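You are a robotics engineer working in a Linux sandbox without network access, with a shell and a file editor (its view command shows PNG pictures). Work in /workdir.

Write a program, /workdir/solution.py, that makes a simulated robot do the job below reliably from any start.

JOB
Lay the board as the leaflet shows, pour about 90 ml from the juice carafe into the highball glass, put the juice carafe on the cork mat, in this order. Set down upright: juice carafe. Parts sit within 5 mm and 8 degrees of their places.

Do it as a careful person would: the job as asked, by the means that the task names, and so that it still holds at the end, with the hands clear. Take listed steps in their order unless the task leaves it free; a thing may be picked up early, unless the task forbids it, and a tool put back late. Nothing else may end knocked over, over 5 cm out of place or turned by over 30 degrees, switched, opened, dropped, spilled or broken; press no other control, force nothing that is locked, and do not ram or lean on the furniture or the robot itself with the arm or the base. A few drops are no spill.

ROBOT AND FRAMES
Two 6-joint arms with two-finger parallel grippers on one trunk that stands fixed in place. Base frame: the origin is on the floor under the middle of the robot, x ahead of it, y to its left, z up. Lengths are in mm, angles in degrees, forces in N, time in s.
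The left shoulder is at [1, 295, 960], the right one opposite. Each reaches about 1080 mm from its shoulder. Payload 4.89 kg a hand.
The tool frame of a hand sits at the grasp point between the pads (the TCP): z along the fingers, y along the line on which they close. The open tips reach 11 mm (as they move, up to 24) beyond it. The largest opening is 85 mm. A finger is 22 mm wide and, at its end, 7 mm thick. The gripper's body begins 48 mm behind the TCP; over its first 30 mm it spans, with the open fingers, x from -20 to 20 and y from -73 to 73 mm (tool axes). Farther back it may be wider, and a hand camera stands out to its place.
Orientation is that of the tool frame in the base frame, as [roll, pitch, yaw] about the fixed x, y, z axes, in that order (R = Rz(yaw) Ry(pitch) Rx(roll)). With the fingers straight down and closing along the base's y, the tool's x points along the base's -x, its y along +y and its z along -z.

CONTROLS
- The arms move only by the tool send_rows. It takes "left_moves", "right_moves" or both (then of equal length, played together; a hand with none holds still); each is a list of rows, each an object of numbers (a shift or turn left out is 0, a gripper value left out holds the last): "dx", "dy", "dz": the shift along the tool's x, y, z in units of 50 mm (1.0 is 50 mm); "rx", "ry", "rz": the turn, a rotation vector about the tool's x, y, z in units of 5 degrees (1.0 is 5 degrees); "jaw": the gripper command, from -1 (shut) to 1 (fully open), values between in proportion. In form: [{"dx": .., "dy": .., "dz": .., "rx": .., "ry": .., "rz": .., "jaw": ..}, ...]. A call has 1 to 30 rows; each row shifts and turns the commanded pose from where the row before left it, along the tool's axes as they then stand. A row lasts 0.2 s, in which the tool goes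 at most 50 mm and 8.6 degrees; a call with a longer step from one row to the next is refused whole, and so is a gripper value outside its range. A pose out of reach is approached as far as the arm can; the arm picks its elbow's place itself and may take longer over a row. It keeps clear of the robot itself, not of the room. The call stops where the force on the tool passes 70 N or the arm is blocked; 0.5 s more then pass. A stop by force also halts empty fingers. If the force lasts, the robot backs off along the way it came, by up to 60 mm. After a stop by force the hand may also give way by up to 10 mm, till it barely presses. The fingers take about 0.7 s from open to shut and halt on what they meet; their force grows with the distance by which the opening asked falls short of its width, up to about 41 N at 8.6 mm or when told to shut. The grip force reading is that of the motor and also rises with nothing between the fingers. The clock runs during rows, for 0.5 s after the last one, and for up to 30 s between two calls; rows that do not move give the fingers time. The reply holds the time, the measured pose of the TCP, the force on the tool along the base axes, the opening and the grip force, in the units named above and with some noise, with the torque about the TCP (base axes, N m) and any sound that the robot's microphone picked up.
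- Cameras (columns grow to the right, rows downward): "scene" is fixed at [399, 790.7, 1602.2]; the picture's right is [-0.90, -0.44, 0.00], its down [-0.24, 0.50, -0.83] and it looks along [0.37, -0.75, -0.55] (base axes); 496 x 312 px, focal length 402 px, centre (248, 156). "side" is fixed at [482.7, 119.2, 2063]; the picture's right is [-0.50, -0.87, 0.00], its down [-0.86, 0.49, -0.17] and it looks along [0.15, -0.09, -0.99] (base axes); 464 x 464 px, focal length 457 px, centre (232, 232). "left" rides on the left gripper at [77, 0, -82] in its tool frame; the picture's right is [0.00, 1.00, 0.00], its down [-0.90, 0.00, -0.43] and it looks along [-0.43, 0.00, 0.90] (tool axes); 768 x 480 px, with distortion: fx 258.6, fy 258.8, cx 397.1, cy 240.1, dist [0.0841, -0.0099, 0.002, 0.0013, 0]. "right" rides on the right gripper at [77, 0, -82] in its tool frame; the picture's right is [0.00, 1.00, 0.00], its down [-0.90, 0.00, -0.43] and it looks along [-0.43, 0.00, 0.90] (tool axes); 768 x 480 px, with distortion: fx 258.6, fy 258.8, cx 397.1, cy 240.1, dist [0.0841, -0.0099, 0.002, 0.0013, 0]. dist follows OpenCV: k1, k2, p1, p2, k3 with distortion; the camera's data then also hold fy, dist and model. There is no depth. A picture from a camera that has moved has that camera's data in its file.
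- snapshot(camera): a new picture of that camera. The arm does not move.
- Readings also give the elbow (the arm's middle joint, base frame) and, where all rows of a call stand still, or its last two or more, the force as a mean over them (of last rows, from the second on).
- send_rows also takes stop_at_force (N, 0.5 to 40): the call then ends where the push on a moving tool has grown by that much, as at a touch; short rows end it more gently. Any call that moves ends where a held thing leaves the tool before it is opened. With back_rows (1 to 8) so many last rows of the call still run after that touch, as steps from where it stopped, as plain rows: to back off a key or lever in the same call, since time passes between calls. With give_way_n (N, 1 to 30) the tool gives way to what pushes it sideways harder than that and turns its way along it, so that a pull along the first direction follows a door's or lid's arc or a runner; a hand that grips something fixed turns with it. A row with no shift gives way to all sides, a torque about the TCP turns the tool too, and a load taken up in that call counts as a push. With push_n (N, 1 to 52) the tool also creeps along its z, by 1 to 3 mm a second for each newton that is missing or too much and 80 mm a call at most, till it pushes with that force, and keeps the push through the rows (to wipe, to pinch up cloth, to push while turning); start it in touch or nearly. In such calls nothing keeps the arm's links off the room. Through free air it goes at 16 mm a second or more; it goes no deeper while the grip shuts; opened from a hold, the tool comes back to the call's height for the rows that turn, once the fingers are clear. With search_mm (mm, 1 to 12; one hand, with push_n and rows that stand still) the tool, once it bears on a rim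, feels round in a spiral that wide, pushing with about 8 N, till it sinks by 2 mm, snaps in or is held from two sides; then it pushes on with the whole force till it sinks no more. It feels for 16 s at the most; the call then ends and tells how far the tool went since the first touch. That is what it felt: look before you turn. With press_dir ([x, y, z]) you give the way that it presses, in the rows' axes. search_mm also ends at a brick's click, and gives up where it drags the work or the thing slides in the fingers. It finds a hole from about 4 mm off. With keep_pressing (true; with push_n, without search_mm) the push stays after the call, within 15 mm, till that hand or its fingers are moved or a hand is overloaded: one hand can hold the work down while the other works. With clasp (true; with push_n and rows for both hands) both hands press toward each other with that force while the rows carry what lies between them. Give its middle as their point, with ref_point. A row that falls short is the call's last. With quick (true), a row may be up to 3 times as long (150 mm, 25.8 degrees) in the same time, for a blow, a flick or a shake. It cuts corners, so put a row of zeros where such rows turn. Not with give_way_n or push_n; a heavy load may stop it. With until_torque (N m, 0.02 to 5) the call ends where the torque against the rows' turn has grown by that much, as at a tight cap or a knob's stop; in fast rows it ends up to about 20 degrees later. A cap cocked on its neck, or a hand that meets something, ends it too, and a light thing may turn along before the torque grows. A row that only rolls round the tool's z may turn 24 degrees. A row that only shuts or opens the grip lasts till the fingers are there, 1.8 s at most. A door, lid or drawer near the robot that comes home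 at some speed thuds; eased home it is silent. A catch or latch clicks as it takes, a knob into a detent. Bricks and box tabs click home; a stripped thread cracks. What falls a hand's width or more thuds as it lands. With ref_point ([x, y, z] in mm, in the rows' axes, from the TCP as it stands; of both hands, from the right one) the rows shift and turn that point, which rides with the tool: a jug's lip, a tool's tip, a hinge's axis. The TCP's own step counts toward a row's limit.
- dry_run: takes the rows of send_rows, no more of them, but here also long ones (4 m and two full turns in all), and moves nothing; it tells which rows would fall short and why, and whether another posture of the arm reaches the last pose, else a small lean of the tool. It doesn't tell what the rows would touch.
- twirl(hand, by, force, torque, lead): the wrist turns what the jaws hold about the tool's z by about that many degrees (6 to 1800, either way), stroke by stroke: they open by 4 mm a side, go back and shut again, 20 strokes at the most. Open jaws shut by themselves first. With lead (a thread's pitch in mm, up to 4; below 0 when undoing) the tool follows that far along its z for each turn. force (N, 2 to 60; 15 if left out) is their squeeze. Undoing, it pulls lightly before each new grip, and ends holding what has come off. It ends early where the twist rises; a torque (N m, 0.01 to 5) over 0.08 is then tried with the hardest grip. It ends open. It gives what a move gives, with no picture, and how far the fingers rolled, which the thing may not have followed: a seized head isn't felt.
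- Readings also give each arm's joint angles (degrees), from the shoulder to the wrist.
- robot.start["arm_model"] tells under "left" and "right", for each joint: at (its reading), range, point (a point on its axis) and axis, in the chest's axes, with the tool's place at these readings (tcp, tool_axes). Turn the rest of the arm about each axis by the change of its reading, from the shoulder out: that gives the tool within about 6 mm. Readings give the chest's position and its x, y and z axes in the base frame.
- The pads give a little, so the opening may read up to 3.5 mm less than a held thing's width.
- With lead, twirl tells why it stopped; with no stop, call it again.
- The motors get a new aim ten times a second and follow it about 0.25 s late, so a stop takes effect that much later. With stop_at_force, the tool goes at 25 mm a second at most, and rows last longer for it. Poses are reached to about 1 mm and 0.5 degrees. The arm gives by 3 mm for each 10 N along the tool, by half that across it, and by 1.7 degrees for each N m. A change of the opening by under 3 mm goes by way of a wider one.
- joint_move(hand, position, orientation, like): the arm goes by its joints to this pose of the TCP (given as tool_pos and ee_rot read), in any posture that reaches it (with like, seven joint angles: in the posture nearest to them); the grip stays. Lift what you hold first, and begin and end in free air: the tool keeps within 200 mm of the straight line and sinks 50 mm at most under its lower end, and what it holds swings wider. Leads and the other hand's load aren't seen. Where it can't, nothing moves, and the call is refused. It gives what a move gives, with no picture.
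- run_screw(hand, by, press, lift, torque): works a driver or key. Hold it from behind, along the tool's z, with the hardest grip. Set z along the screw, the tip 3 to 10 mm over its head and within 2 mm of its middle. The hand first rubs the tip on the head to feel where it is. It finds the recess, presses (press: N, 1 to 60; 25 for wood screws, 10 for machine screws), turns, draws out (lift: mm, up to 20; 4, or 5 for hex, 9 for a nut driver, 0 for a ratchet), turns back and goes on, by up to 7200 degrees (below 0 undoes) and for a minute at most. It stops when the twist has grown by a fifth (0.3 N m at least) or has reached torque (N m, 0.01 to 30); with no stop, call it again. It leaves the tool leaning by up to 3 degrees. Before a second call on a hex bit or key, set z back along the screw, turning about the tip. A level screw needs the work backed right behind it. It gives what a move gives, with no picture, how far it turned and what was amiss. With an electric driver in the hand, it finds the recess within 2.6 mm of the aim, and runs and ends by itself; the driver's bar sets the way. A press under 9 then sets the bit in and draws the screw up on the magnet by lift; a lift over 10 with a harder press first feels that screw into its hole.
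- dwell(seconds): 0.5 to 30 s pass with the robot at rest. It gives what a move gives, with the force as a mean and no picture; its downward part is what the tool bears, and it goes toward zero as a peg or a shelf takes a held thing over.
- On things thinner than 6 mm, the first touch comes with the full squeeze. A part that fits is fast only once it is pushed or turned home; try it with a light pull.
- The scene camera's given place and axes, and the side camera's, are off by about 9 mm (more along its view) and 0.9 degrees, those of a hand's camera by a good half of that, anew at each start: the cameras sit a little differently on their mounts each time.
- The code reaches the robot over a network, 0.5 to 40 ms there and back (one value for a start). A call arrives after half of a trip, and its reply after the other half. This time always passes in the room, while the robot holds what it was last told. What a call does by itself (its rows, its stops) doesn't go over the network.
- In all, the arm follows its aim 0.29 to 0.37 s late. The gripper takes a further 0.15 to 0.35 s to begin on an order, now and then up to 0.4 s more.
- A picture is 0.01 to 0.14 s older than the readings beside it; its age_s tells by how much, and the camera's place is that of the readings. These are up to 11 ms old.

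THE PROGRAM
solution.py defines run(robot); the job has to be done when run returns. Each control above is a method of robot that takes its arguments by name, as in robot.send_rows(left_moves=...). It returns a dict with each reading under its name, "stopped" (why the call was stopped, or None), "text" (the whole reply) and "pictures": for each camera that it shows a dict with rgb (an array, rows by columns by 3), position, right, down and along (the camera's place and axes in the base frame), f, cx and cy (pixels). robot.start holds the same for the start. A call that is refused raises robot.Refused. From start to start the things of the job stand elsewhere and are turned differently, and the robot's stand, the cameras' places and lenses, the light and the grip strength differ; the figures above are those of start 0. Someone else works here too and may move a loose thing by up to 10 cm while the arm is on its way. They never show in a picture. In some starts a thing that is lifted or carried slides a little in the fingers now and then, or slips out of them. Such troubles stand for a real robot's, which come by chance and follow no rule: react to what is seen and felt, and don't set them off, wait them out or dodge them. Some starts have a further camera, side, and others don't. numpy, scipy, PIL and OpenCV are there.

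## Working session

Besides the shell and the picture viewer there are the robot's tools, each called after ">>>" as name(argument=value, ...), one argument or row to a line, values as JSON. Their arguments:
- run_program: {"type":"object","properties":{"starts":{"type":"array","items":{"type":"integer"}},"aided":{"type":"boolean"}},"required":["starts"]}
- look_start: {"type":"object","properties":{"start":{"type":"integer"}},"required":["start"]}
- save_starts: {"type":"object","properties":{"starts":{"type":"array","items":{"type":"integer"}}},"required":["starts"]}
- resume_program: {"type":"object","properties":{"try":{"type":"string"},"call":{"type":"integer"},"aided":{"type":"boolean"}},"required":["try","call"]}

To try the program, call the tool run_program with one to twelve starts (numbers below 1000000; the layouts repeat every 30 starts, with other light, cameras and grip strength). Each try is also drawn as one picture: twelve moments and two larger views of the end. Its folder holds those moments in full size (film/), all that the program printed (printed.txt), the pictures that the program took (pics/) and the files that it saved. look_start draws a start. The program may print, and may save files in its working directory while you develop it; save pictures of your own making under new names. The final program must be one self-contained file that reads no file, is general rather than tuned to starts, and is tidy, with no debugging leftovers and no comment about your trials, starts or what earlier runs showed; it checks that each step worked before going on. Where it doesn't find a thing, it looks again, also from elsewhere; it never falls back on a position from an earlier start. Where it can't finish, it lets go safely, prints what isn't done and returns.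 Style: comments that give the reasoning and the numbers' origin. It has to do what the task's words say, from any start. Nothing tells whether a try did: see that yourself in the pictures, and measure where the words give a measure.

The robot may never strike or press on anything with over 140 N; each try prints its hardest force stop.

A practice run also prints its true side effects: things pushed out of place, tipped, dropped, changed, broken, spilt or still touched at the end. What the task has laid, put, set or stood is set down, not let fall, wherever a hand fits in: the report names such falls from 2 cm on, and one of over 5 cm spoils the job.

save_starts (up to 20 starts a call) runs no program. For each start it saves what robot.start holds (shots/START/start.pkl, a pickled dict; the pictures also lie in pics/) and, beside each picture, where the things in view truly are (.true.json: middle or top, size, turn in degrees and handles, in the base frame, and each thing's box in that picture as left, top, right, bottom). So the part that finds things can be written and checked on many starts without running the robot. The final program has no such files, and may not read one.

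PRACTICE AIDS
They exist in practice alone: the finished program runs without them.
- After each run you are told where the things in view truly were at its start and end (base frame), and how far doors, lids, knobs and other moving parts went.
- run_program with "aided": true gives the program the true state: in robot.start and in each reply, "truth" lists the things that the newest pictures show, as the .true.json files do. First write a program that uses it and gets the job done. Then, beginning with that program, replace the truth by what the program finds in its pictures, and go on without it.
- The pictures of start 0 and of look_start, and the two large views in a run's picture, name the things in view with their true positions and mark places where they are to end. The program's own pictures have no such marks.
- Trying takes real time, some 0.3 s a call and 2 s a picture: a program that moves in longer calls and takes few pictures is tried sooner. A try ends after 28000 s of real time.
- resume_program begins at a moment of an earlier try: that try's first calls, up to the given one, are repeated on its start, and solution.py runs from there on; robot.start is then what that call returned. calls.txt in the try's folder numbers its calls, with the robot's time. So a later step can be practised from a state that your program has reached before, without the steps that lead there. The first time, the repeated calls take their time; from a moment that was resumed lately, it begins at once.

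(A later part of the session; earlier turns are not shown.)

View /workdir/v/show.png

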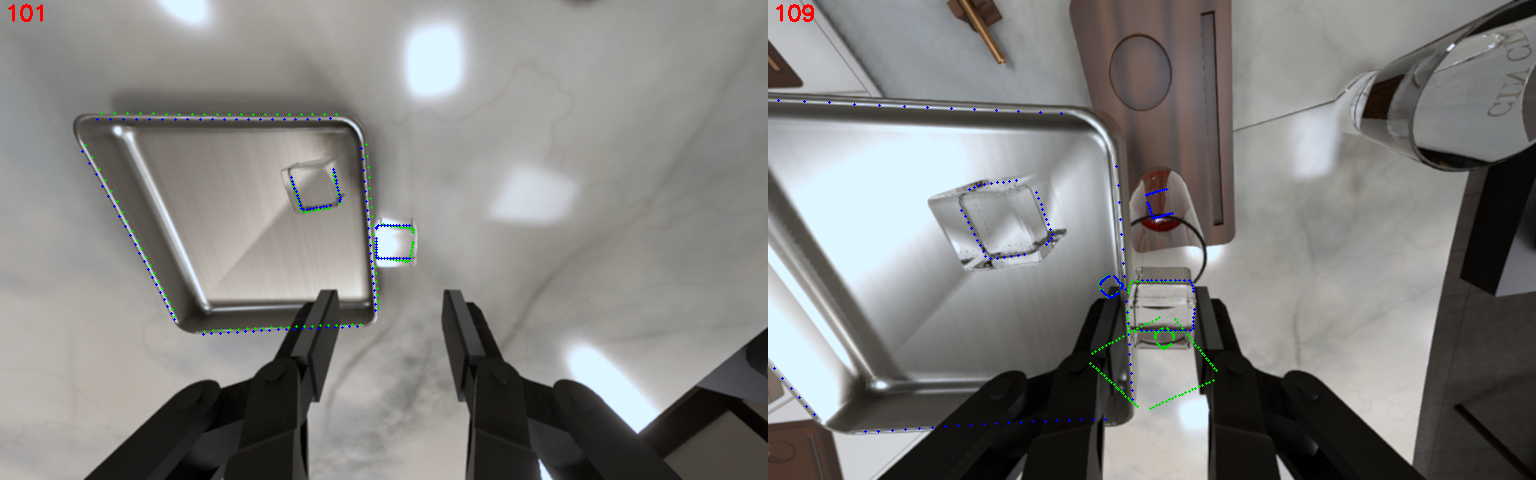

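```bash
cd /workdir && wc -l dev/parts/* && cat dev/parts/1_* dev/parts/2_*
```

```text
   221 dev/parts/1_geometry.py
    87 dev/parts/2_things.py
   275 dev/parts/3_cameras.py
   356 dev/parts/4_finding.py
   227 dev/parts/5_motion.py
   218 dev/parts/6_eyes.py
   193 dev/parts/7_planning.py
   466 dev/parts/8_job.py
  2043 total
"""Lay the serving board as the leaflet shows, pour 90 ml of juice, put the carafe on the mat.

The leaflet's steps: the highball glass into the larger recess, four ice cubes into the glass,
the orange wedge onto the rim (pointing at the board's nearer end), the almond ramekin into the
smaller recess, the straw into the groove.

The hand cameras are calibrated on the veins of the marble, and every thing is found by fitting
its known shape to their pictures. Each grip is chosen among many for reach and clearance, the
thing and its place are looked at again just before they are touched, and each step is checked.
Lengths are in mm, angles in degrees, forces in N; a pose is a 4 x 4 matrix in the base frame.
"""
from collections import Counter, namedtuple
from contextlib import suppress
from copy import copy
from functools import cached_property, lru_cache
from itertools import combinations, product

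import cv2
import numpy as np
from scipy.optimize import least_squares
from scipy.spatial import ConvexHull
from scipy.spatial.transform import Rotation

HANDS = ("left", "right")
UP = np.array([0.0, 0.0, 1.0])
CUBES, POUR_ML = 4, 90.0

# The furniture and the things, as measured in calibrated close-ups and by touch.
COUNTER = 945.0                  # height of the counter's top
WORK_RADIUS = 580.0              # the counter is searched this far around the board
BOARD = (240.0, 130.0, 22.0)
SEAT = 15.0                      # floors of the recesses and the groove, over the counter
GLASS_SEAT, GLASS_SEAT_R = (-50.0, 16.0), 31.4      # in the board's frame
RAMEKIN_SEAT, RAMEKIN_SEAT_R = (62.0, 16.0), 27.8
GROOVE, GROOVE_SIZE = (0.0, -46.0), (187.0, 12.0)
MAT = (100.0, 100.0, 5.0)
PAN, PAN_FLOOR = (150.0, 150.0, 26.0), 4.0
REST = (120.0, 28.0, 21.0)
STRAW_LENGTH, STRAW_R, STRAW_ON_REST = 180.0, 4.0, 20.0
CUBE = 28.0
WEDGE = (58.0, 23.0, 31.0)       # along its straight edge, across the peel, edge to peel
WEDGE_LYING = 69.0               # its roll when it lies on a cut face
NOTCH = 17.5                     # how deep a rim goes into the wedge
SPOUT = 36.0                     # the carafe's lip, from its axis
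CARAFE_BORE = 25.8               # its inner radius
LEAFLET, LEAFLET_LEAN = (420.0, 306.0), 30.0
ROUND = {                        # outer radius and height of what is round
    "glass": (29.5, 145.0), "carafe": (29.0, 145.0), "ramekin": (26.0, 34.0),
    "cup": (27.0, 40.0), "tumbler": (44.5, 115.0),
}


class Failed(Exception):
    """A step did not work; the message says what was seen or felt."""


class Lost(Exception):
    """Something is not to be found on the counter, from any side."""


# ---------------------------------------------------------------- poses

def shift(x=0.0, y=0.0, z=0.0):
    pose = np.eye(4)
    pose[:3, 3] = x, y, z
    return pose


def spin(vector):
    """The turn about a rotation vector."""
    pose = np.eye(4)
    pose[:3, :3] = cv2.Rodrigues(np.radians(np.asarray(vector, float)))[0]
    return pose


def turn(axis, angle):
    return spin(angle * np.eye(3)["xyz".index(axis)])


def placed(x, y, z, yaw=0.0):
    return shift(x, y, z) @ turn("z", yaw)


def raised(pose, height):
    return shift(z=height) @ pose


def apply(pose, points):
    return np.asarray(points, float) @ pose[:3, :3].T + pose[:3, 3]


def between(a, b):
    """Pose b in the frame of pose a."""
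    return np.linalg.inv(a) @ b


def turn_of(pose):
    return Rotation.from_matrix(pose[:3, :3]).as_rotvec(degrees=True)


def yaw_of(pose):
    return np.degrees(np.arctan2(pose[1, 0], pose[0, 0]))


def wrapped(angle, period=360.0):
    return (angle + period / 2) % period - period / 2


def length(vectors):
    return np.linalg.norm(vectors, axis=-1)


def apart(a, b):
    """Level distance between two poses."""
    return length(a[:2, 3] - b[:2, 3])


def sin(angle):
    return np.sin(np.radians(angle))


def cos(angle):
    return np.cos(np.radians(angle))


DOWN = np.diag([-1.0, 1.0, -1.0, 1.0])      # fingers down, closing along y, camera toward -x


def leaning(lean, yaw):
    """The tool turned by yaw, its fingers then swung toward the level vector lean."""
    return spin([lean[1], -lean[0], 0.0]) @ turn("z", yaw) @ DOWN


def lean_and_yaw(pose):
    level = pose[:2, 2]
    lean = level / max(length(level), 1e-9) * np.degrees(np.arctan2(length(level), -pose[2, 2]))
    return lean, yaw_of(spin([-lean[1], lean[0], 0.0]) @ pose @ DOWN)


# ---------------------------------------------------------------- the robot's shape

# From robot.start["arm_model"], turned back to all joints at zero.
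UPPER_ARM, FOREARM, WRIST_SIDE, WRIST_LINK, TOOL_LENGTH = 425.0, 392.0, 134.0, 100.0, 242.0
# The joints' ranges, cut where the arm nears a stretched elbow or a straight wrist.
JOINT_LOW = np.array([-120.0, -50.0, 7.0, -60.0, 18.0, -171.0])
JOINT_HIGH = np.array([120.0, 100.0, 152.0, 200.0, 162.0, 171.0])
REACH = 1040.0                   # on the counter, from the first joint's axis
WIDE_OPEN = 85.0
PAD_HALF = 11.0


def solve_arm(base, poses):
    """Joint angles (elbow up) for tool poses, and balls (x, y, z, radius) that cover the links.

    A pose beyond reach comes out with the elbow at 0, which is out of range."""
    side = np.sign(base[1])
    wrist = poses[:, :3, 3] - TOOL_LENGTH * poses[:, :3, 2] - base
    out = np.sqrt(np.maximum(wrist[:, 0] ** 2 + wrist[:, 1] ** 2 - WRIST_SIDE ** 2, 1.0))
    heading = np.arctan2(wrist[:, 1], wrist[:, 0]) + np.arctan2(side * WRIST_SIDE, out)
    ahead = np.stack([np.cos(heading), np.sin(heading), 0 * out], 1)
    left = np.cross(UP, ahead)
    in_plane = np.stack([ahead, left, UP + 0 * left], 1) @ poses[:, :3, :3]
    x, z = in_plane[:, :, 0].T, in_plane[:, :, 2].T
    bend = np.arccos(np.clip(-side * z[1], -1, 1))
    pitch = np.arctan2(-z[0], -z[2])
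    c, s = np.cos(pitch), np.sin(pitch)
    roll = np.arctan2(np.cos(bend) * (s * x[0] + c * x[2]) - side * np.sin(bend) * x[1],
                      s * x[2] - c * x[0])
    far, high = out - WRIST_LINK * c, wrist[:, 2] + WRIST_LINK * s
    elbow = np.arccos(np.clip((far ** 2 + high ** 2 - UPPER_ARM ** 2 - FOREARM ** 2)
                              / (2 * UPPER_ARM * FOREARM), -1, 1))
    shoulder = np.arctan2(far, high) - np.arctan2(FOREARM * np.sin(elbow),
                                                  UPPER_ARM + FOREARM * np.cos(elbow))
    joints = np.degrees(np.stack([-side * heading, shoulder, elbow,
                                  shoulder + elbow - pitch, bend, roll], 1))

    def point(forward, inward, up):
        return base + forward[:, None] * ahead - side * inward * left + up[:, None] * UP

    ef, eh = UPPER_ARM * np.sin(shoulder), UPPER_ARM * np.cos(shoulder)
    balls = [(point(k * ef, 138, k * eh), 62) for k in (0.6, 0.8, 1.0)]
    balls += [(point(ef + k * (far - ef), 7, eh + k * (high - eh)), 62 if k < 0.3 else 46)
              for k in np.linspace(0, 1, 9)]
    balls += [(point(far, inward, high), 48) for inward in (-15, 50, 95, WRIST_SIDE)]
    balls += [(point(far + k * c, WRIST_SIDE, high - k * s), 48) for k in (-20, 50)]
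    return joints, np.stack([np.c_[p, np.full(len(p), r)] for p, r in balls], 1)


def in_range(joints):
    return np.all((joints > JOINT_LOW) & (joints < JOINT_HIGH), -1)


def tip_reach(opening):
    """How far the fingertips stand beyond the TCP: they swing on links 57 mm long."""
    return np.sqrt(57.15 ** 2 - (opening / 2 - 5.5) ** 2) - 32.55


@lru_cache(maxsize=None)
def hand_balls(opening):
    """Balls (x, y, z, radius) in the tool frame: bare points on the fingers, coarser behind."""
    tip, pad = tip_reach(opening), opening / 2
    finger = [(x, pad + y, tip - z, 0) for x, y, z in
              product((-PAD_HALF, -4, 4, PAD_HALF), (0, 7.5), (0,))]
    finger += [(x, pad + y, tip - z, 0) for x, y, z in
               product((-PAD_HALF, PAD_HALF), (0, 7.5), (9, 18, 27, 36))]
    finger += [(x, pad + 14, tip - z, 0) for x, z in product((-7, 0, 7), (5, 15, 25, 35))]
    for x in (-8, 8):
        finger.append((x, pad + 12, tip - 48, 11))
        finger += [(x, pad + 21 + k * (40 - 0.85 * pad - 5), tip - 52 - k * (tip + 24), 13)
                   for k in (0, 0.33, 0.67, 1)]
    finger += [(0, 20, -68, 20), (0, 35, -90, 22)]
    body = [(0, 0, -68, 20), (82, 0, -96, 23), (55, 0, -112, 12), (-36, 0, -98, 25)]
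    body += [(0, 0, -z, 43) for z in (120, 150, 180, 210, 240, 265)]
    return np.vstack([finger, np.array(finger) * [1, -1, 1, 1], body])


def carried(poses, balls):
    """Balls given in the tool frame, at each of the poses."""
    centres = balls[:, :3] @ poses[:, :3, :3].transpose(0, 2, 1) + poses[:, None, :3, 3]
    return np.concatenate([centres, np.broadcast_to(balls[:, 3:], centres.shape[:2] + (1,))], 2)



# ---------------------------------------------------------------- the things' shapes
# A thing's frame sits under its middle, x along its length (the carafe's: toward the spout).
# The straw's sits at its centre, the wedge's on its straight edge with z toward the peel,
# and the leaflet's under its front edge with x pointing to its back.

def ring(radius, z, count=48, centre=(0.0, 0.0)):
    around = np.arange(count) * 360.0 / count
    return np.c_[radius * cos(around) + centre[0], radius * sin(around) + centre[1], z + 0 * around]


def corners(size):
    return np.array(list(product((-0.5, 0.5), (-0.5, 0.5), (0.0, 1.0)))) * size


def block(size, frame=np.eye(4)):
    """A function that gives the distance from a box standing on the frame's origin."""
    into, half = np.linalg.inv(frame @ shift(z=size[2] / 2)), np.array(size) / 2
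    return lambda points: length(np.maximum(np.abs(apply(into, points)) - half, 0))


def tube(radius, height, wall=2.0):
    """A function that gives the distance from an upright tube."""
    return lambda points: np.hypot(
        np.maximum(np.abs(length(points[..., :2]) - radius + wall / 2) - wall / 2, 0),
        np.maximum(points[..., 2] - height, 0))


BLOCKS = {                       # what is made of boxes: the size and the frame of each
    "board": [(BOARD, shift())], "mat": [(MAT, shift())], "cube": [([CUBE] * 3, shift())],
    "rest": [((*REST[:2], 8.0), shift())] + [((12.0, *REST[1:]), shift(x)) for x in (-50, 50)],
    "pan": [((5.0, *PAN[1:]), turn("z", a) @ shift(PAN[0] / 2 - 2.5)) for a in range(0, 360, 90)],
    "leaflet": [((60.0, *LEAFLET), turn("y", LEAFLET_LEAN) @ shift(30.0)),
                ((130.0, LEAFLET[0], 110.0), shift(130.0))],
}
PARTS = {                        # the convex pieces of each thing, as points on their surface
    "wedge": [np.array([(WEDGE[0] / 2 * cos(a), WEDGE[2] * sin(a) * cos(b), WEDGE[2] * sin(a) * sin(b))
                        for a in range(0, 181, 12)
                        for b in np.linspace(WEDGE_LYING, 180 - WEDGE_LYING, 4)])],
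    "straw": [np.vstack([ring(STRAW_R, x, 6)[:, ::-1]
                         for x in np.linspace(-0.5, 0.5, 11) * STRAW_LENGTH])],
    **{kind: [np.vstack([ring(radius, z, 16) for z in np.linspace(0, height, 2 + int(height // 30))])]
       for kind, (radius, height) in ROUND.items()},
    **{kind: [apply(frame, corners(size)) for size, frame in boxes] for kind, boxes in BLOCKS.items()},
}
SURFACE = {kind: np.vstack(parts) for kind, parts in PARTS.items()}
FACES = {kind: [np.unique(ConvexHull(part).equations.round(4), axis=0) for part in parts]
         for kind, parts in PARTS.items()}
SOLIDS = {
    "wedge": [block(WEDGE)],
    "straw": [block((STRAW_LENGTH, 2 * STRAW_R, 2 * STRAW_R), shift(z=-STRAW_R))],
    **{kind: [tube(*size)] for kind, size in ROUND.items()},
    **{kind: [block(*box) for box in boxes] for kind, boxes in BLOCKS.items()},
}


class Thing:
    """A thing as last seen; while it is held, in_hand is its pose in the tool frame."""

    def __init__(self, kind, pose, in_hand=None):
        self.kind, self.pose, self.in_hand = kind, pose, in_hand
        self.just_found = False

    def surface(self):
        return apply(self.pose, SURFACE[self.kind])

    def local(self, points):
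        return apply(np.linalg.inv(self.pose), points)

    def distance(self, points):
        return np.min([solid(self.local(points)) for solid in SOLIDS[self.kind]], 0)

    def hides(self, points, eye, beyond=0.0):
        """Whether it is in the line from the eye to each point, or within that much beyond."""
        eye, hidden = self.local(eye), np.zeros(len(points), bool)
        far = length(self.local(points) - eye)
        ways = (self.local(points) - eye) / far[:, None]
        for part, faces in zip(PARTS[self.kind], FACES[self.kind]):
            middle = part.mean(0) - eye
            close = middle @ middle - (ways @ middle) ** 2 < (length(part - part.mean(0)).max() + 4) ** 2
            closing = ways[close] @ faces[:, :3].T + 1e-9
            at = (2.0 - faces[:, :3] @ eye - faces[:, 3]) / closing      # each face, 2 mm farther out
            enters = np.where(closing < 0, at, 0).max(1)
            leaves = np.where(closing > 0, at, np.inf).min(1)
            hidden[close] |= enters < np.minimum(leaves, far[close] + beyond)
        return hidden
```

```bash
cd /workdir && cat dev/parts/5_* dev/parts/7_*
```

```text
# ---------------------------------------------------------------- moving

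QUICK, STEADY, GENTLE = (46.0, 8.0), (26.0, 7.0), (12.0, 3.0)      # mm and degrees to a row
STILL = {"dx": 0.0}


def blend(a, b, parts, upright=False, swing=None):
    """Poses at these parts of the way from a to b, turning about the vertical by swing.

    With upright the tool's lean turns along, so that what it holds is never tipped."""
    (lean_a, yaw_a), (lean_b, yaw_b) = lean_and_yaw(a), lean_and_yaw(b)
    swing = wrapped(yaw_b - yaw_a) if swing is None else swing
    along = 1j * np.radians(swing) * upright
    poses = []
    for part in parts:
        lean = ((1 - part) * complex(*lean_a) * np.exp(part * along)
                + part * complex(*lean_b) * np.exp((part - 1) * along))
        poses.append(shift(*(1 - part) * a[:3, 3] + part * b[:3, 3])
                     @ leaning((lean.real, lean.imag), yaw_a + part * swing))
    return poses


def steps_between(a, b, pace):
    way = between(a, b)
    return max(length(way[:3, 3]) / pace[0], length(turn_of(way)) / pace[1])


def eased(a, b, pace, upright=False):
    """One pose a row from a to b, starting and ending slowly."""
    steps = steps_between(a, b, pace)
    count = int(np.ceil(steps + min(steps, 2.0)))
    speed = np.minimum(np.minimum(np.arange(count), np.arange(count)[::-1]) + 1, 3)
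    return blend(a, b, np.cumsum(speed) / max(speed.sum(), 1), upright)


def other(hand):
    return HANDS[hand == "left"]


class Arms:
    """Moves the hands, and keeps the latest readings and the poses last commanded."""

    def __init__(self, robot):
        self.robot, self.read = robot, robot.start
        self.aim = {hand: self.pose(hand) for hand in HANDS}
        self.base = {hand: np.add(robot.start["chest position"],
                                  robot.start["arm_model"][hand]["point"][0]) for hand in HANDS}

    def pose(self, hand):
        pose = shift(*self.read[hand + "_tool_pos"])
        pose[:3, :3] = Rotation.from_euler("xyz", self.read[hand + "_ee_rot"], True).as_matrix()
        return pose

    def opening(self, hand):
        return self.read[hand + "_width"]

    def send(self, hand, rows, **options):
        self.read = self.robot.send_rows(**{hand + "_moves": rows}, **options)
        if self.read["stopped"]:
            self.aim[hand] = self.pose(hand)
        return self.read["stopped"]

    def follow(self, hand, poses, **options):
        """Go through the poses, one a row. Returns why the arm stopped early, if it did."""
        rows = []
        for pose in poses:
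            # A step that is too long for a row is split.
            count = max(int(np.ceil(steps_between(self.aim[hand], pose, (49.5, 8.5)))), 1)
            for part in blend(self.aim[hand], pose, np.arange(1, count + 1) / count):
                step = between(self.aim[hand], part)
                rows.append(dict(zip(("dx", "dy", "dz", "rx", "ry", "rz"),
                                     np.r_[step[:3, 3] / 50, turn_of(step) / 5].tolist())))
                self.aim[hand] = part
        for first in range(0, len(rows), 30):
            if self.send(hand, rows[first:first + 30], **options):
                return self.read["stopped"]
        # Rows are relative, so the aim is drawn toward the reading lest small errors add up.
        short = steps_between(self.pose(hand), self.aim[hand], (10.0, 4.0)) > 1
        self.aim[hand] = blend(self.aim[hand], self.pose(hand), [1.0 if short else 0.45])[0]
        return "it fell short" if short else None

    def move(self, hand, stations, pace=QUICK, upright=False):
        """Go straight from one station to the next."""
        legs = [eased(a, b, pace, upright) for a, b in zip([self.aim[hand], *stations], stations)]
        while legs:
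            poses = legs.pop(0)
            while legs and len(poses) + len(legs[0]) <= 30:     # a call ends at a station
                poses += legs.pop(0)
            why = self.follow(hand, poses)
            if why:
                raise Failed(f"the {hand} arm stopped on its way: {why}")

    def feel(self, hand, pose, force=3.0, step=1.5):
        """Go slowly toward a pose until something is touched. Returns whether it was."""
        count = int(np.ceil(steps_between(self.aim[hand], pose, (step, 1.0))))
        poses = blend(self.aim[hand], pose, np.arange(1, count + 1) / count)
        return bool(self.follow(hand, poses, stop_at_force=force))

    def rest(self, hand, rows=2):
        self.send(hand, [STILL] * rows)

    def jaws(self, hand, opening):
        if abs(self.opening(hand) - opening) > 1:
            self.send(hand, [{"jaw": float(2 * opening / WIDE_OPEN - 1)}])
        return self.opening(hand)


class Room:
    """What stands where, and how the arms get past it."""

    def __init__(self, arms):
        self.arms, self.things = arms, []
        self.held = dict.fromkeys(HANDS)
        self.bare = None        # points of the counter, and the room on bare marble round each

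    def all(self, kind):
        return [thing for thing in self.things if thing.kind == kind]

    def the(self, kind):
        if not self.all(kind):
            raise Failed(f"the {kind} was not found")
        return self.all(kind)[0]

    def besides(self, thing):
        """The other things that stand about."""
        return [each for each in self.things if each is not thing and each.in_hand is None]

    def balls(self, hand, poses, opening, load=None):
        on_tool = hand_balls(round(opening))
        if load:
            points = apply(load.in_hand, SURFACE[load.kind])
            on_tool = np.vstack([on_tool, np.c_[points, np.zeros(len(points))]])
        return np.concatenate([carried(poses, on_tool), solve_arm(self.arms.base[hand], poses)[1]], 1)

    def crowding(self, hand, poses, opening, load=None, near=(), things=None):
        """How tight each pose is: 0 in the open, infinite out of reach or in contact.

        The fingers and the load may touch the things named in near, and the counter."""
        poses = np.reshape(poses, (-1, 4, 4))
        joints = solve_arm(self.arms.base[hand], poses)[0]
        slack = np.minimum(joints - JOINT_LOW, JOINT_HIGH - joints)
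        cost = np.where(slack.min(1) > 0, 0.5 * (np.maximum(1 - slack / 18, 0) ** 2).sum(1), np.inf)
        reached = np.flatnonzero(slack.min(1) > 0)
        balls = self.balls(hand, poses[reached], opening, load)
        centres, radii = balls[..., :3], balls[..., 3]
        bulky = radii > 0

        def penalty(gaps, wished):
            tight = np.maximum(1 - gaps / wished, 0).max(1, initial=0)
            return np.where(gaps.min(1, initial=np.inf) > 1.5, 2 * tight ** 2, np.inf)

        cost[reached] += penalty(np.where(bulky, centres[..., 2] - radii - COUNTER, np.inf), 14.0)
        for thing in self.things if things is None else things:
            if thing.in_hand is None:
                surface = thing.surface()
                close = np.all((centres > surface.min(0) - 85) & (centres < surface.max(0) + 85), -1)
                close &= bulky | (thing not in near)
                gaps = np.full(close.shape, np.inf)
                gaps[close] = thing.distance(centres[close]) - radii[close]
                cost[reached] += penalty(gaps, 10.0 if thing in near else 12.0 + radii / 4)
        return cost

    def gap_between_arms(self, hand, poses, opening=WIDE_OPEN, other_pose=None, other_opening=WIDE_OPEN):
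        other_pose = self.arms.aim[other(hand)] if other_pose is None else other_pose
        theirs = self.balls(other(hand), other_pose[None], other_opening)[0]
        theirs = theirs[theirs[:, 3] > 0]
        ours = self.balls(hand, np.reshape(poses, (-1, 4, 4)), opening)
        ours = ours[:, ours[0, :, 3] > 0, None]
        return (length(ours[..., :3] - theirs[:, :3]) - ours[..., 3] - theirs[:, 3]).min((1, 2))

    def route(self, hand, start, goal, opening, load=None, things=None, alone=False):
        """Stations of the shortest way that keeps its distance, or None.

        A way may rise, draw back toward the shoulder, step aside, or turn the long way round.
        A load stays level, and an open vessel rather goes round things than over them."""
        upright, vessel = bool(load), bool(load) and load.kind in ROUND
        swing = wrapped(lean_and_yaw(goal)[1] - lean_and_yaw(start)[1])
        across = np.cross(UP, goal[:3, 3] - start[:3, 3]) / max(apart(start, goal), 1.0)

        def drawn_up(pose, rise, back):
            inward = (self.arms.base[hand] - pose[:3, 3])[:2]
            top = pose[2, 3] if rise is None else max(start[2, 3], goal[2, 3]) + rise
            return shift(*back * inward / length(inward), top - pose[2, 3]) @ pose

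        def detour(rise, back, aside, extra_turn):
            climb = 0.0 if rise is None else 0.05 + rise / (150.0 if vessel else 500.0)
            return climb + back / 600.0 + abs(aside) / 500.0 + 0.2 * extra_turn

        best, least = None, np.inf
        for way in sorted(product((None, 0, 40, 90, 150), (0, 110), (0, -70, 70, -150, 150), (0, 1)),
                          key=lambda way: detour(*way)):
            if detour(*way) >= least:
                break
            rise, back, aside, extra_turn = way
            stations = [start, drawn_up(start, rise, back), drawn_up(goal, rise, back), goal]
            if aside or extra_turn:
                long_way = swing - 360 * extra_turn * np.sign(swing)
                middle = blend(*stations[1:3], [0.5], upright, long_way)[0]
                stations.insert(2, shift(*aside * across) @ middle)
            if not in_range(solve_arm(self.arms.base[hand], np.array(stations[1:]))[0]).all():
                continue
            poses = np.array([pose for a, b in zip(stations, stations[1:])
                              for pose in eased(a, b, (20.0, 9.0), upright)[1:]] + [goal])
            joints = solve_arm(self.arms.base[hand], poses)[0]
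            if in_range(joints).all() and (alone or self.gap_between_arms(hand, poses).min() > 20):
                cost = detour(*way) + self.crowding(hand, poses, opening, load, (), things).sum()
                if cost < least:
                    best, least = stations[1:], cost
        return best

    def go(self, hand, goal):
        arms, load = self.arms, self.held[hand]
        if self.crowding(hand, arms.aim[hand], arms.opening(hand), load)[0] == np.inf:
            arms.feel(hand, raised(arms.aim[hand], 50), 8.0, 4.0)       # out of a tight spot first
        stations = self.route(hand, arms.aim[hand], goal, arms.opening(hand), load)
        if stations is None:
            raise Failed(f"the {hand} arm finds no free way")
        arms.move(hand, stations, STEADY if load else QUICK, upright=bool(load))

    def park(self, hand):
        """Take the hand back before its own shoulder, high over the counter's edge."""
        base = self.arms.base[hand]
        goal = shift(base[0] + 300, base[1] * 1.2, COUNTER + 330) @ DOWN
        if steps_between(self.arms.aim[hand], goal, QUICK) > 0.5:
            self.go(hand, goal)


# ---------------------------------------------------------------- choosing a grip

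# width: what the fingers read on the thing; before, squeeze, after: the openings asked on the way
# in, to hold (about 5 N for each mm short) and to let go; height: where the pads take it; below:
# how far under that they may reach; lift: what takes it clear of the board, the pan or a rim.
Hold = namedtuple("Hold", "width before squeeze after height below lift tilts")
HOLDS = {
    "glass": Hold(58.8, 85, 0, 76, 123, 20, 40, (0, -15, 15, -30, 30, -45, 45)),
    "carafe": Hold(57.8, 85, 0, 78, 119, 20, 40, (0, -30, 30, -45, 45)),
    "ramekin": Hold(50.8, 70, 0, 62, 22, 14, 40, (0, -15, 15, -30, 30, -45, 45)),
    "cup": Hold(53.5, 68, 0, 64, 34, 8, 10, (0, -15, 15, -30, 30, -45, 45)),
    "cube": Hold(27.9, 48, 23, 33, 20, 9, 42, (0, -10, 15, 30, 42, -38, -50, -58)),
    "wedge": Hold(21.9, 38, 16.5, 32, 28.5, 8.5, 40, (0, -15, 15, -30, 30, -40, 40)),
    "lying wedge": Hold(56.0, 68, 53.5, 66, 2.0, 1.5, 55, (0, -12, 12)),
    "straw": Hold(7.6, 22, 3, 16, 0, 6.5, 40, (0, -10, 10, -20, 20)),
    "lying straw": Hold(7.6, 24, 3, 16, 0, 3.2, 40, (0, -8, 8)),
}
STAND_OFF = 70.0                 # from here the camera sees the thing past the fingertips
CAMERA_ON_TOOL = (77.0, 0.0, -82.0)
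TIGHT = 2.0                      # a plan that costs more is worth a detour
Grip = namedtuple("Grip", "hold pose cost")     # the tool's pose in the thing's frame
Plan = namedtuple("Plan", "cost hand grip symmetry goal")


def is_lying(kind, pose):
    """Whether the wedge is on its side, or the straw off its rest."""
    if kind == "straw":
        return abs(pose[2, 3] - COUNTER - STRAW_ON_REST) > 0.5
    return kind == "wedge" and pose[2, 2] < 0.7


def pinch(hold, tilt):
    """The tool over a point that its pads are to take, tilted about the line they close on."""
    off_middle = np.clip(tilt / 8, -4, 4) * (hold.below < 10)      # toward the pads' lower corner
    depth = (hold.below - (PAD_HALF - abs(off_middle)) * sin(abs(tilt))) / cos(tilt)
    return leaning((tilt, 0), 0) @ shift(-off_middle, 0, depth - tip_reach(hold.width))


@lru_cache(maxsize=None)
def grips_of(kind, lying=False):
    hold = HOLDS["lying " * lying + kind]
    if kind == "straw":         # off its middle, the knuckles pass the glass more easily
        frames = [(shift(x), abs(x) / 100) for x in (0, -14, 14, -28, 28)]
    elif lying:                 # only by its two tips; the faces slope away from the pads
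        frames = [(turn("x", WEDGE_LYING) @ placed(0, 3, hold.height, yaw), 0) for yaw in (90, -90)]
    elif kind == "carafe":      # no pad may lie on the spout
        frames = [(placed(0, 0, hold.height, yaw + back), (yaw / 120) ** 2)
                  for yaw in (0, -20, 20, -40, 40, -56, 56) for back in (0, 180)]
    else:
        frames = [(shift(z=hold.height), 0)]
    return [Grip(hold, frame @ pinch(hold, tilt), cost + 0.3 * (tilt / max(hold.tilts)) ** 2)
            for frame, cost in frames for tilt in hold.tilts]


def symmetries(kind, lying=False):
    """The turns by which a grip may go round a thing, each with its cost."""
    if kind == "straw":
        return [(turn("z", yaw) @ turn("x", roll), 1 - cos(roll)) for yaw in (0, 180)
                for roll in ((0,) if lying else range(-36, 37, 6))]
    if kind == "cube":          # ice is slippery: the shutting pads turn it square to themselves
        return [(turn("z", yaw + askew), (askew / 32) ** 2) for yaw in range(0, 360, 90)
                for askew in range(-32, 33, 8)]
    step = 360 if lying else {"carafe": 360, "wedge": 180}.get(kind, 15)
    return [(turn("z", yaw), 0.0) for yaw in range(0, 360, step)]


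def backed(pose, distance=STAND_OFF):
    return pose @ shift(z=-distance)


def cheapest(plans, count):
    return sorted(plans, key=lambda plan: plan[0])[:count]


class Planner:
    """Chooses hand and grip. A destination is a function of both that lists (cost, goal)."""

    def __init__(self, room):
        self.room = room

    def in_and_out(self, hand, tools, opening, lift, near, things):
        """The cost of coming to each tool pose along the fingers, and of rising from it."""
        tools = np.reshape(tools, (-1, 4, 4))
        costs = self.room.crowding(hand, tools, opening, None, near, things)
        fits = costs < np.inf
        passed = ([backed(tools[fits], back) for back in (15, 35, STAND_OFF)]
                  + [raised(tools[fits], part * lift) for part in (0.5, 1)])
        on_way = self.room.crowding(hand, passed, opening, None, near, things)
        costs[fits] = np.maximum(costs[fits], on_way.reshape(len(passed), -1).max(0))
        return costs

    def reaching(self, hand, thing, pose, tools, hold):
        """The cost of taking the thing from a pose, with the tool at each of these."""
        there, others = Thing(thing.kind, pose), self.room.besides(thing)
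        under = [each for each in others
                 if each.kind in ("board", "mat") and ground(pose[:3, 3], [each]) > COUNTER]
        return self.in_and_out(hand, tools, hold.before, hold.lift, [there, *under], [there, *others])

    def takes(self, thing, pose):
        """All ways to take the thing from a pose, as plans without a goal."""
        lying = bool(is_lying(thing.kind, pose))
        ways = list(product(grips_of(thing.kind, lying), symmetries(thing.kind, lying)))
        tools = [pose @ symmetry @ grip.pose for grip, (symmetry, _) in ways]
        return [Plan(cost + grip.cost + askew, hand, grip, symmetry, None) for hand in HANDS
                for cost, (grip, (symmetry, askew))
                in zip(self.reaching(hand, thing, pose, tools, ways[0][0].hold), ways) if cost < np.inf]

    def onto(self, thing, goals, near=()):
        """The destination that sets the thing down at any one of the goals."""
        def destination(hand, grip):
            costs = self.in_and_out(hand, np.array(goals) @ grip.pose, grip.hold.after, grip.hold.lift,
                                    near, self.room.besides(thing))
            return [(cost, goal) for cost, goal in zip(costs, goals) if cost < np.inf]
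        return destination

    def direct(self, thing, pose, destination, known=None):
        """The best plan for one hand to take the thing from this pose to the destination."""
        known, plans, others = {} if known is None else known, [], self.room.besides(thing)
        for plan in self.takes(thing, pose):
            key, yaw = (plan.hand, id(plan.grip)), yaw_of(pose @ plan.symmetry)
            if key not in known:
                known[key] = [(cost, goal, yaw_of(goal)) for cost, goal in destination(plan.hand, plan.grip)]
            options = [(plan.cost + cost + abs(wrapped(there - yaw)) / 900, goal) for cost, goal, there in known[key]]
            plans += [plan._replace(cost=cost, goal=goal) for cost, goal in cheapest(options, 2)]

        def hidden(plan):       # the part of the thing that the camera could not see on the way in
            eye = apply(backed(pose @ plan.symmetry @ plan.grip.pose), CAMERA_ON_TOOL)
            points = apply(raised(pose, 3), SURFACE[thing.kind])
            return np.any([each.hides(points, eye) for each in others], 0).mean()

        for _, plan in cheapest([(plan.cost + hidden(plan), plan) for plan in cheapest(plans, 40)], 12):
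            load, hold = Thing(thing.kind, pose, np.linalg.inv(plan.grip.pose)), plan.grip.hold
            ends = [raised(end @ plan.grip.pose, hold.lift) for end in (pose @ plan.symmetry, plan.goal)]
            if self.room.route(plan.hand, *ends, hold.width, load, others, alone=True):
                return plan
        return None

    def free_spots(self, thing, attitude, toward, count):
        """Poses on bare counter, in roomy spots near a point, where the thing could wait."""
        spots, bare = self.room.bare
        space = np.min([bare] + [each.distance(spots) for each in self.room.besides(thing)], 0)
        space -= min(length(SURFACE[thing.kind][:, :2]).max(), 45)
        worth = np.where(space > 22, np.minimum(space, 70) - length(spots[:, :2] - toward) / 4, -np.inf)
        rest = raised(attitude, -apply(attitude, SURFACE[thing.kind])[:, 2].min())
        poses = []
        for _ in range(count):
            spot = spots[worth.argmax()]
            if worth.max() > -np.inf and ground(spot, self.room.things) == COUNTER:
                poses += [placed(*spot, yaw) @ rest for yaw in range(0, 360, 30)]
            worth[length(spots - spot) < 110] = -np.inf

        def fits(pose):         # the straw is longer than the spot is wide
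            points = apply(pose, SURFACE[thing.kind])
            return (bare[length(points[:, None, :2] - spots[:, :2]).argmin(1)].min() > 20 and
                    min(each.distance(points).min() for each in self.room.besides(thing)) > 15)
        return [pose for pose in poses if fits(pose)]

    def waiting_spots(self, thing, destination):
        """Poses before the robot from which the thing could go on, each with that cost."""
        both_reach = np.mean(list(self.room.arms.base.values()), 0)[:2] + (500, 0)
        attitude = turn("z", -yaw_of(thing.pose)) @ spin(turn_of(thing.pose))
        spots = self.free_spots(thing, attitude, both_reach, 4)
        known, distinct = {}, SYMMETRY.get(thing.kind, 30)
        onward = [(self.direct(thing, spot, destination, known), spot)
                  for spot in spots if (yaw_of(spot) + 1) % 360 < distinct]
        return [(plan.cost, spot) for plan, spot in onward if plan]

    def halfway(self, thing, spots):
        """The best plan that leaves the thing at one of the waiting spots; its cost is the whole way's."""
        def destination(hand, grip):
            turns = [turn("z", yaw) for yaw in range(0, 360, SYMMETRY.get(thing.kind, 30))]
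            goals = [(onward, spot @ each) for onward, spot in spots for each in turns]
            costs = self.in_and_out(hand, [goal @ grip.pose for _, goal in goals], grip.hold.after,
                                    grip.hold.lift, (), self.room.besides(thing))
            return [(cost + onward, goal) for cost, (onward, goal) in zip(costs, goals) if cost < np.inf]
        return self.direct(thing, thing.pose, destination)

    def out_of_the_way(self, neighbour, thing):
        """The plan that moves a neighbour by 35 mm, unturned, to where it least hinders the thing."""
        here, options = neighbour.pose, []
        for aside in ring(35, 0, 12):
            neighbour.pose = shift(*aside) @ here
            if min(each.distance(neighbour.surface()).min() for each in self.room.besides(neighbour)) > 6:
                options += [(plan.cost, aside) for plan in cheapest(self.takes(thing, thing.pose), 1)]
        neighbour.pose = here
        plans = []
        for (gain, aside), plan in product(cheapest(options, 3), cheapest(self.takes(neighbour, here), 8)):
            onto = self.onto(neighbour, [shift(*aside) @ here @ plan.symmetry])
            plans += [plan._replace(cost=plan.cost + cost + gain, goal=goal)
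                      for cost, goal in onto(plan.hand, plan.grip)]
        return min(plans, key=lambda plan: plan.cost, default=None)
```

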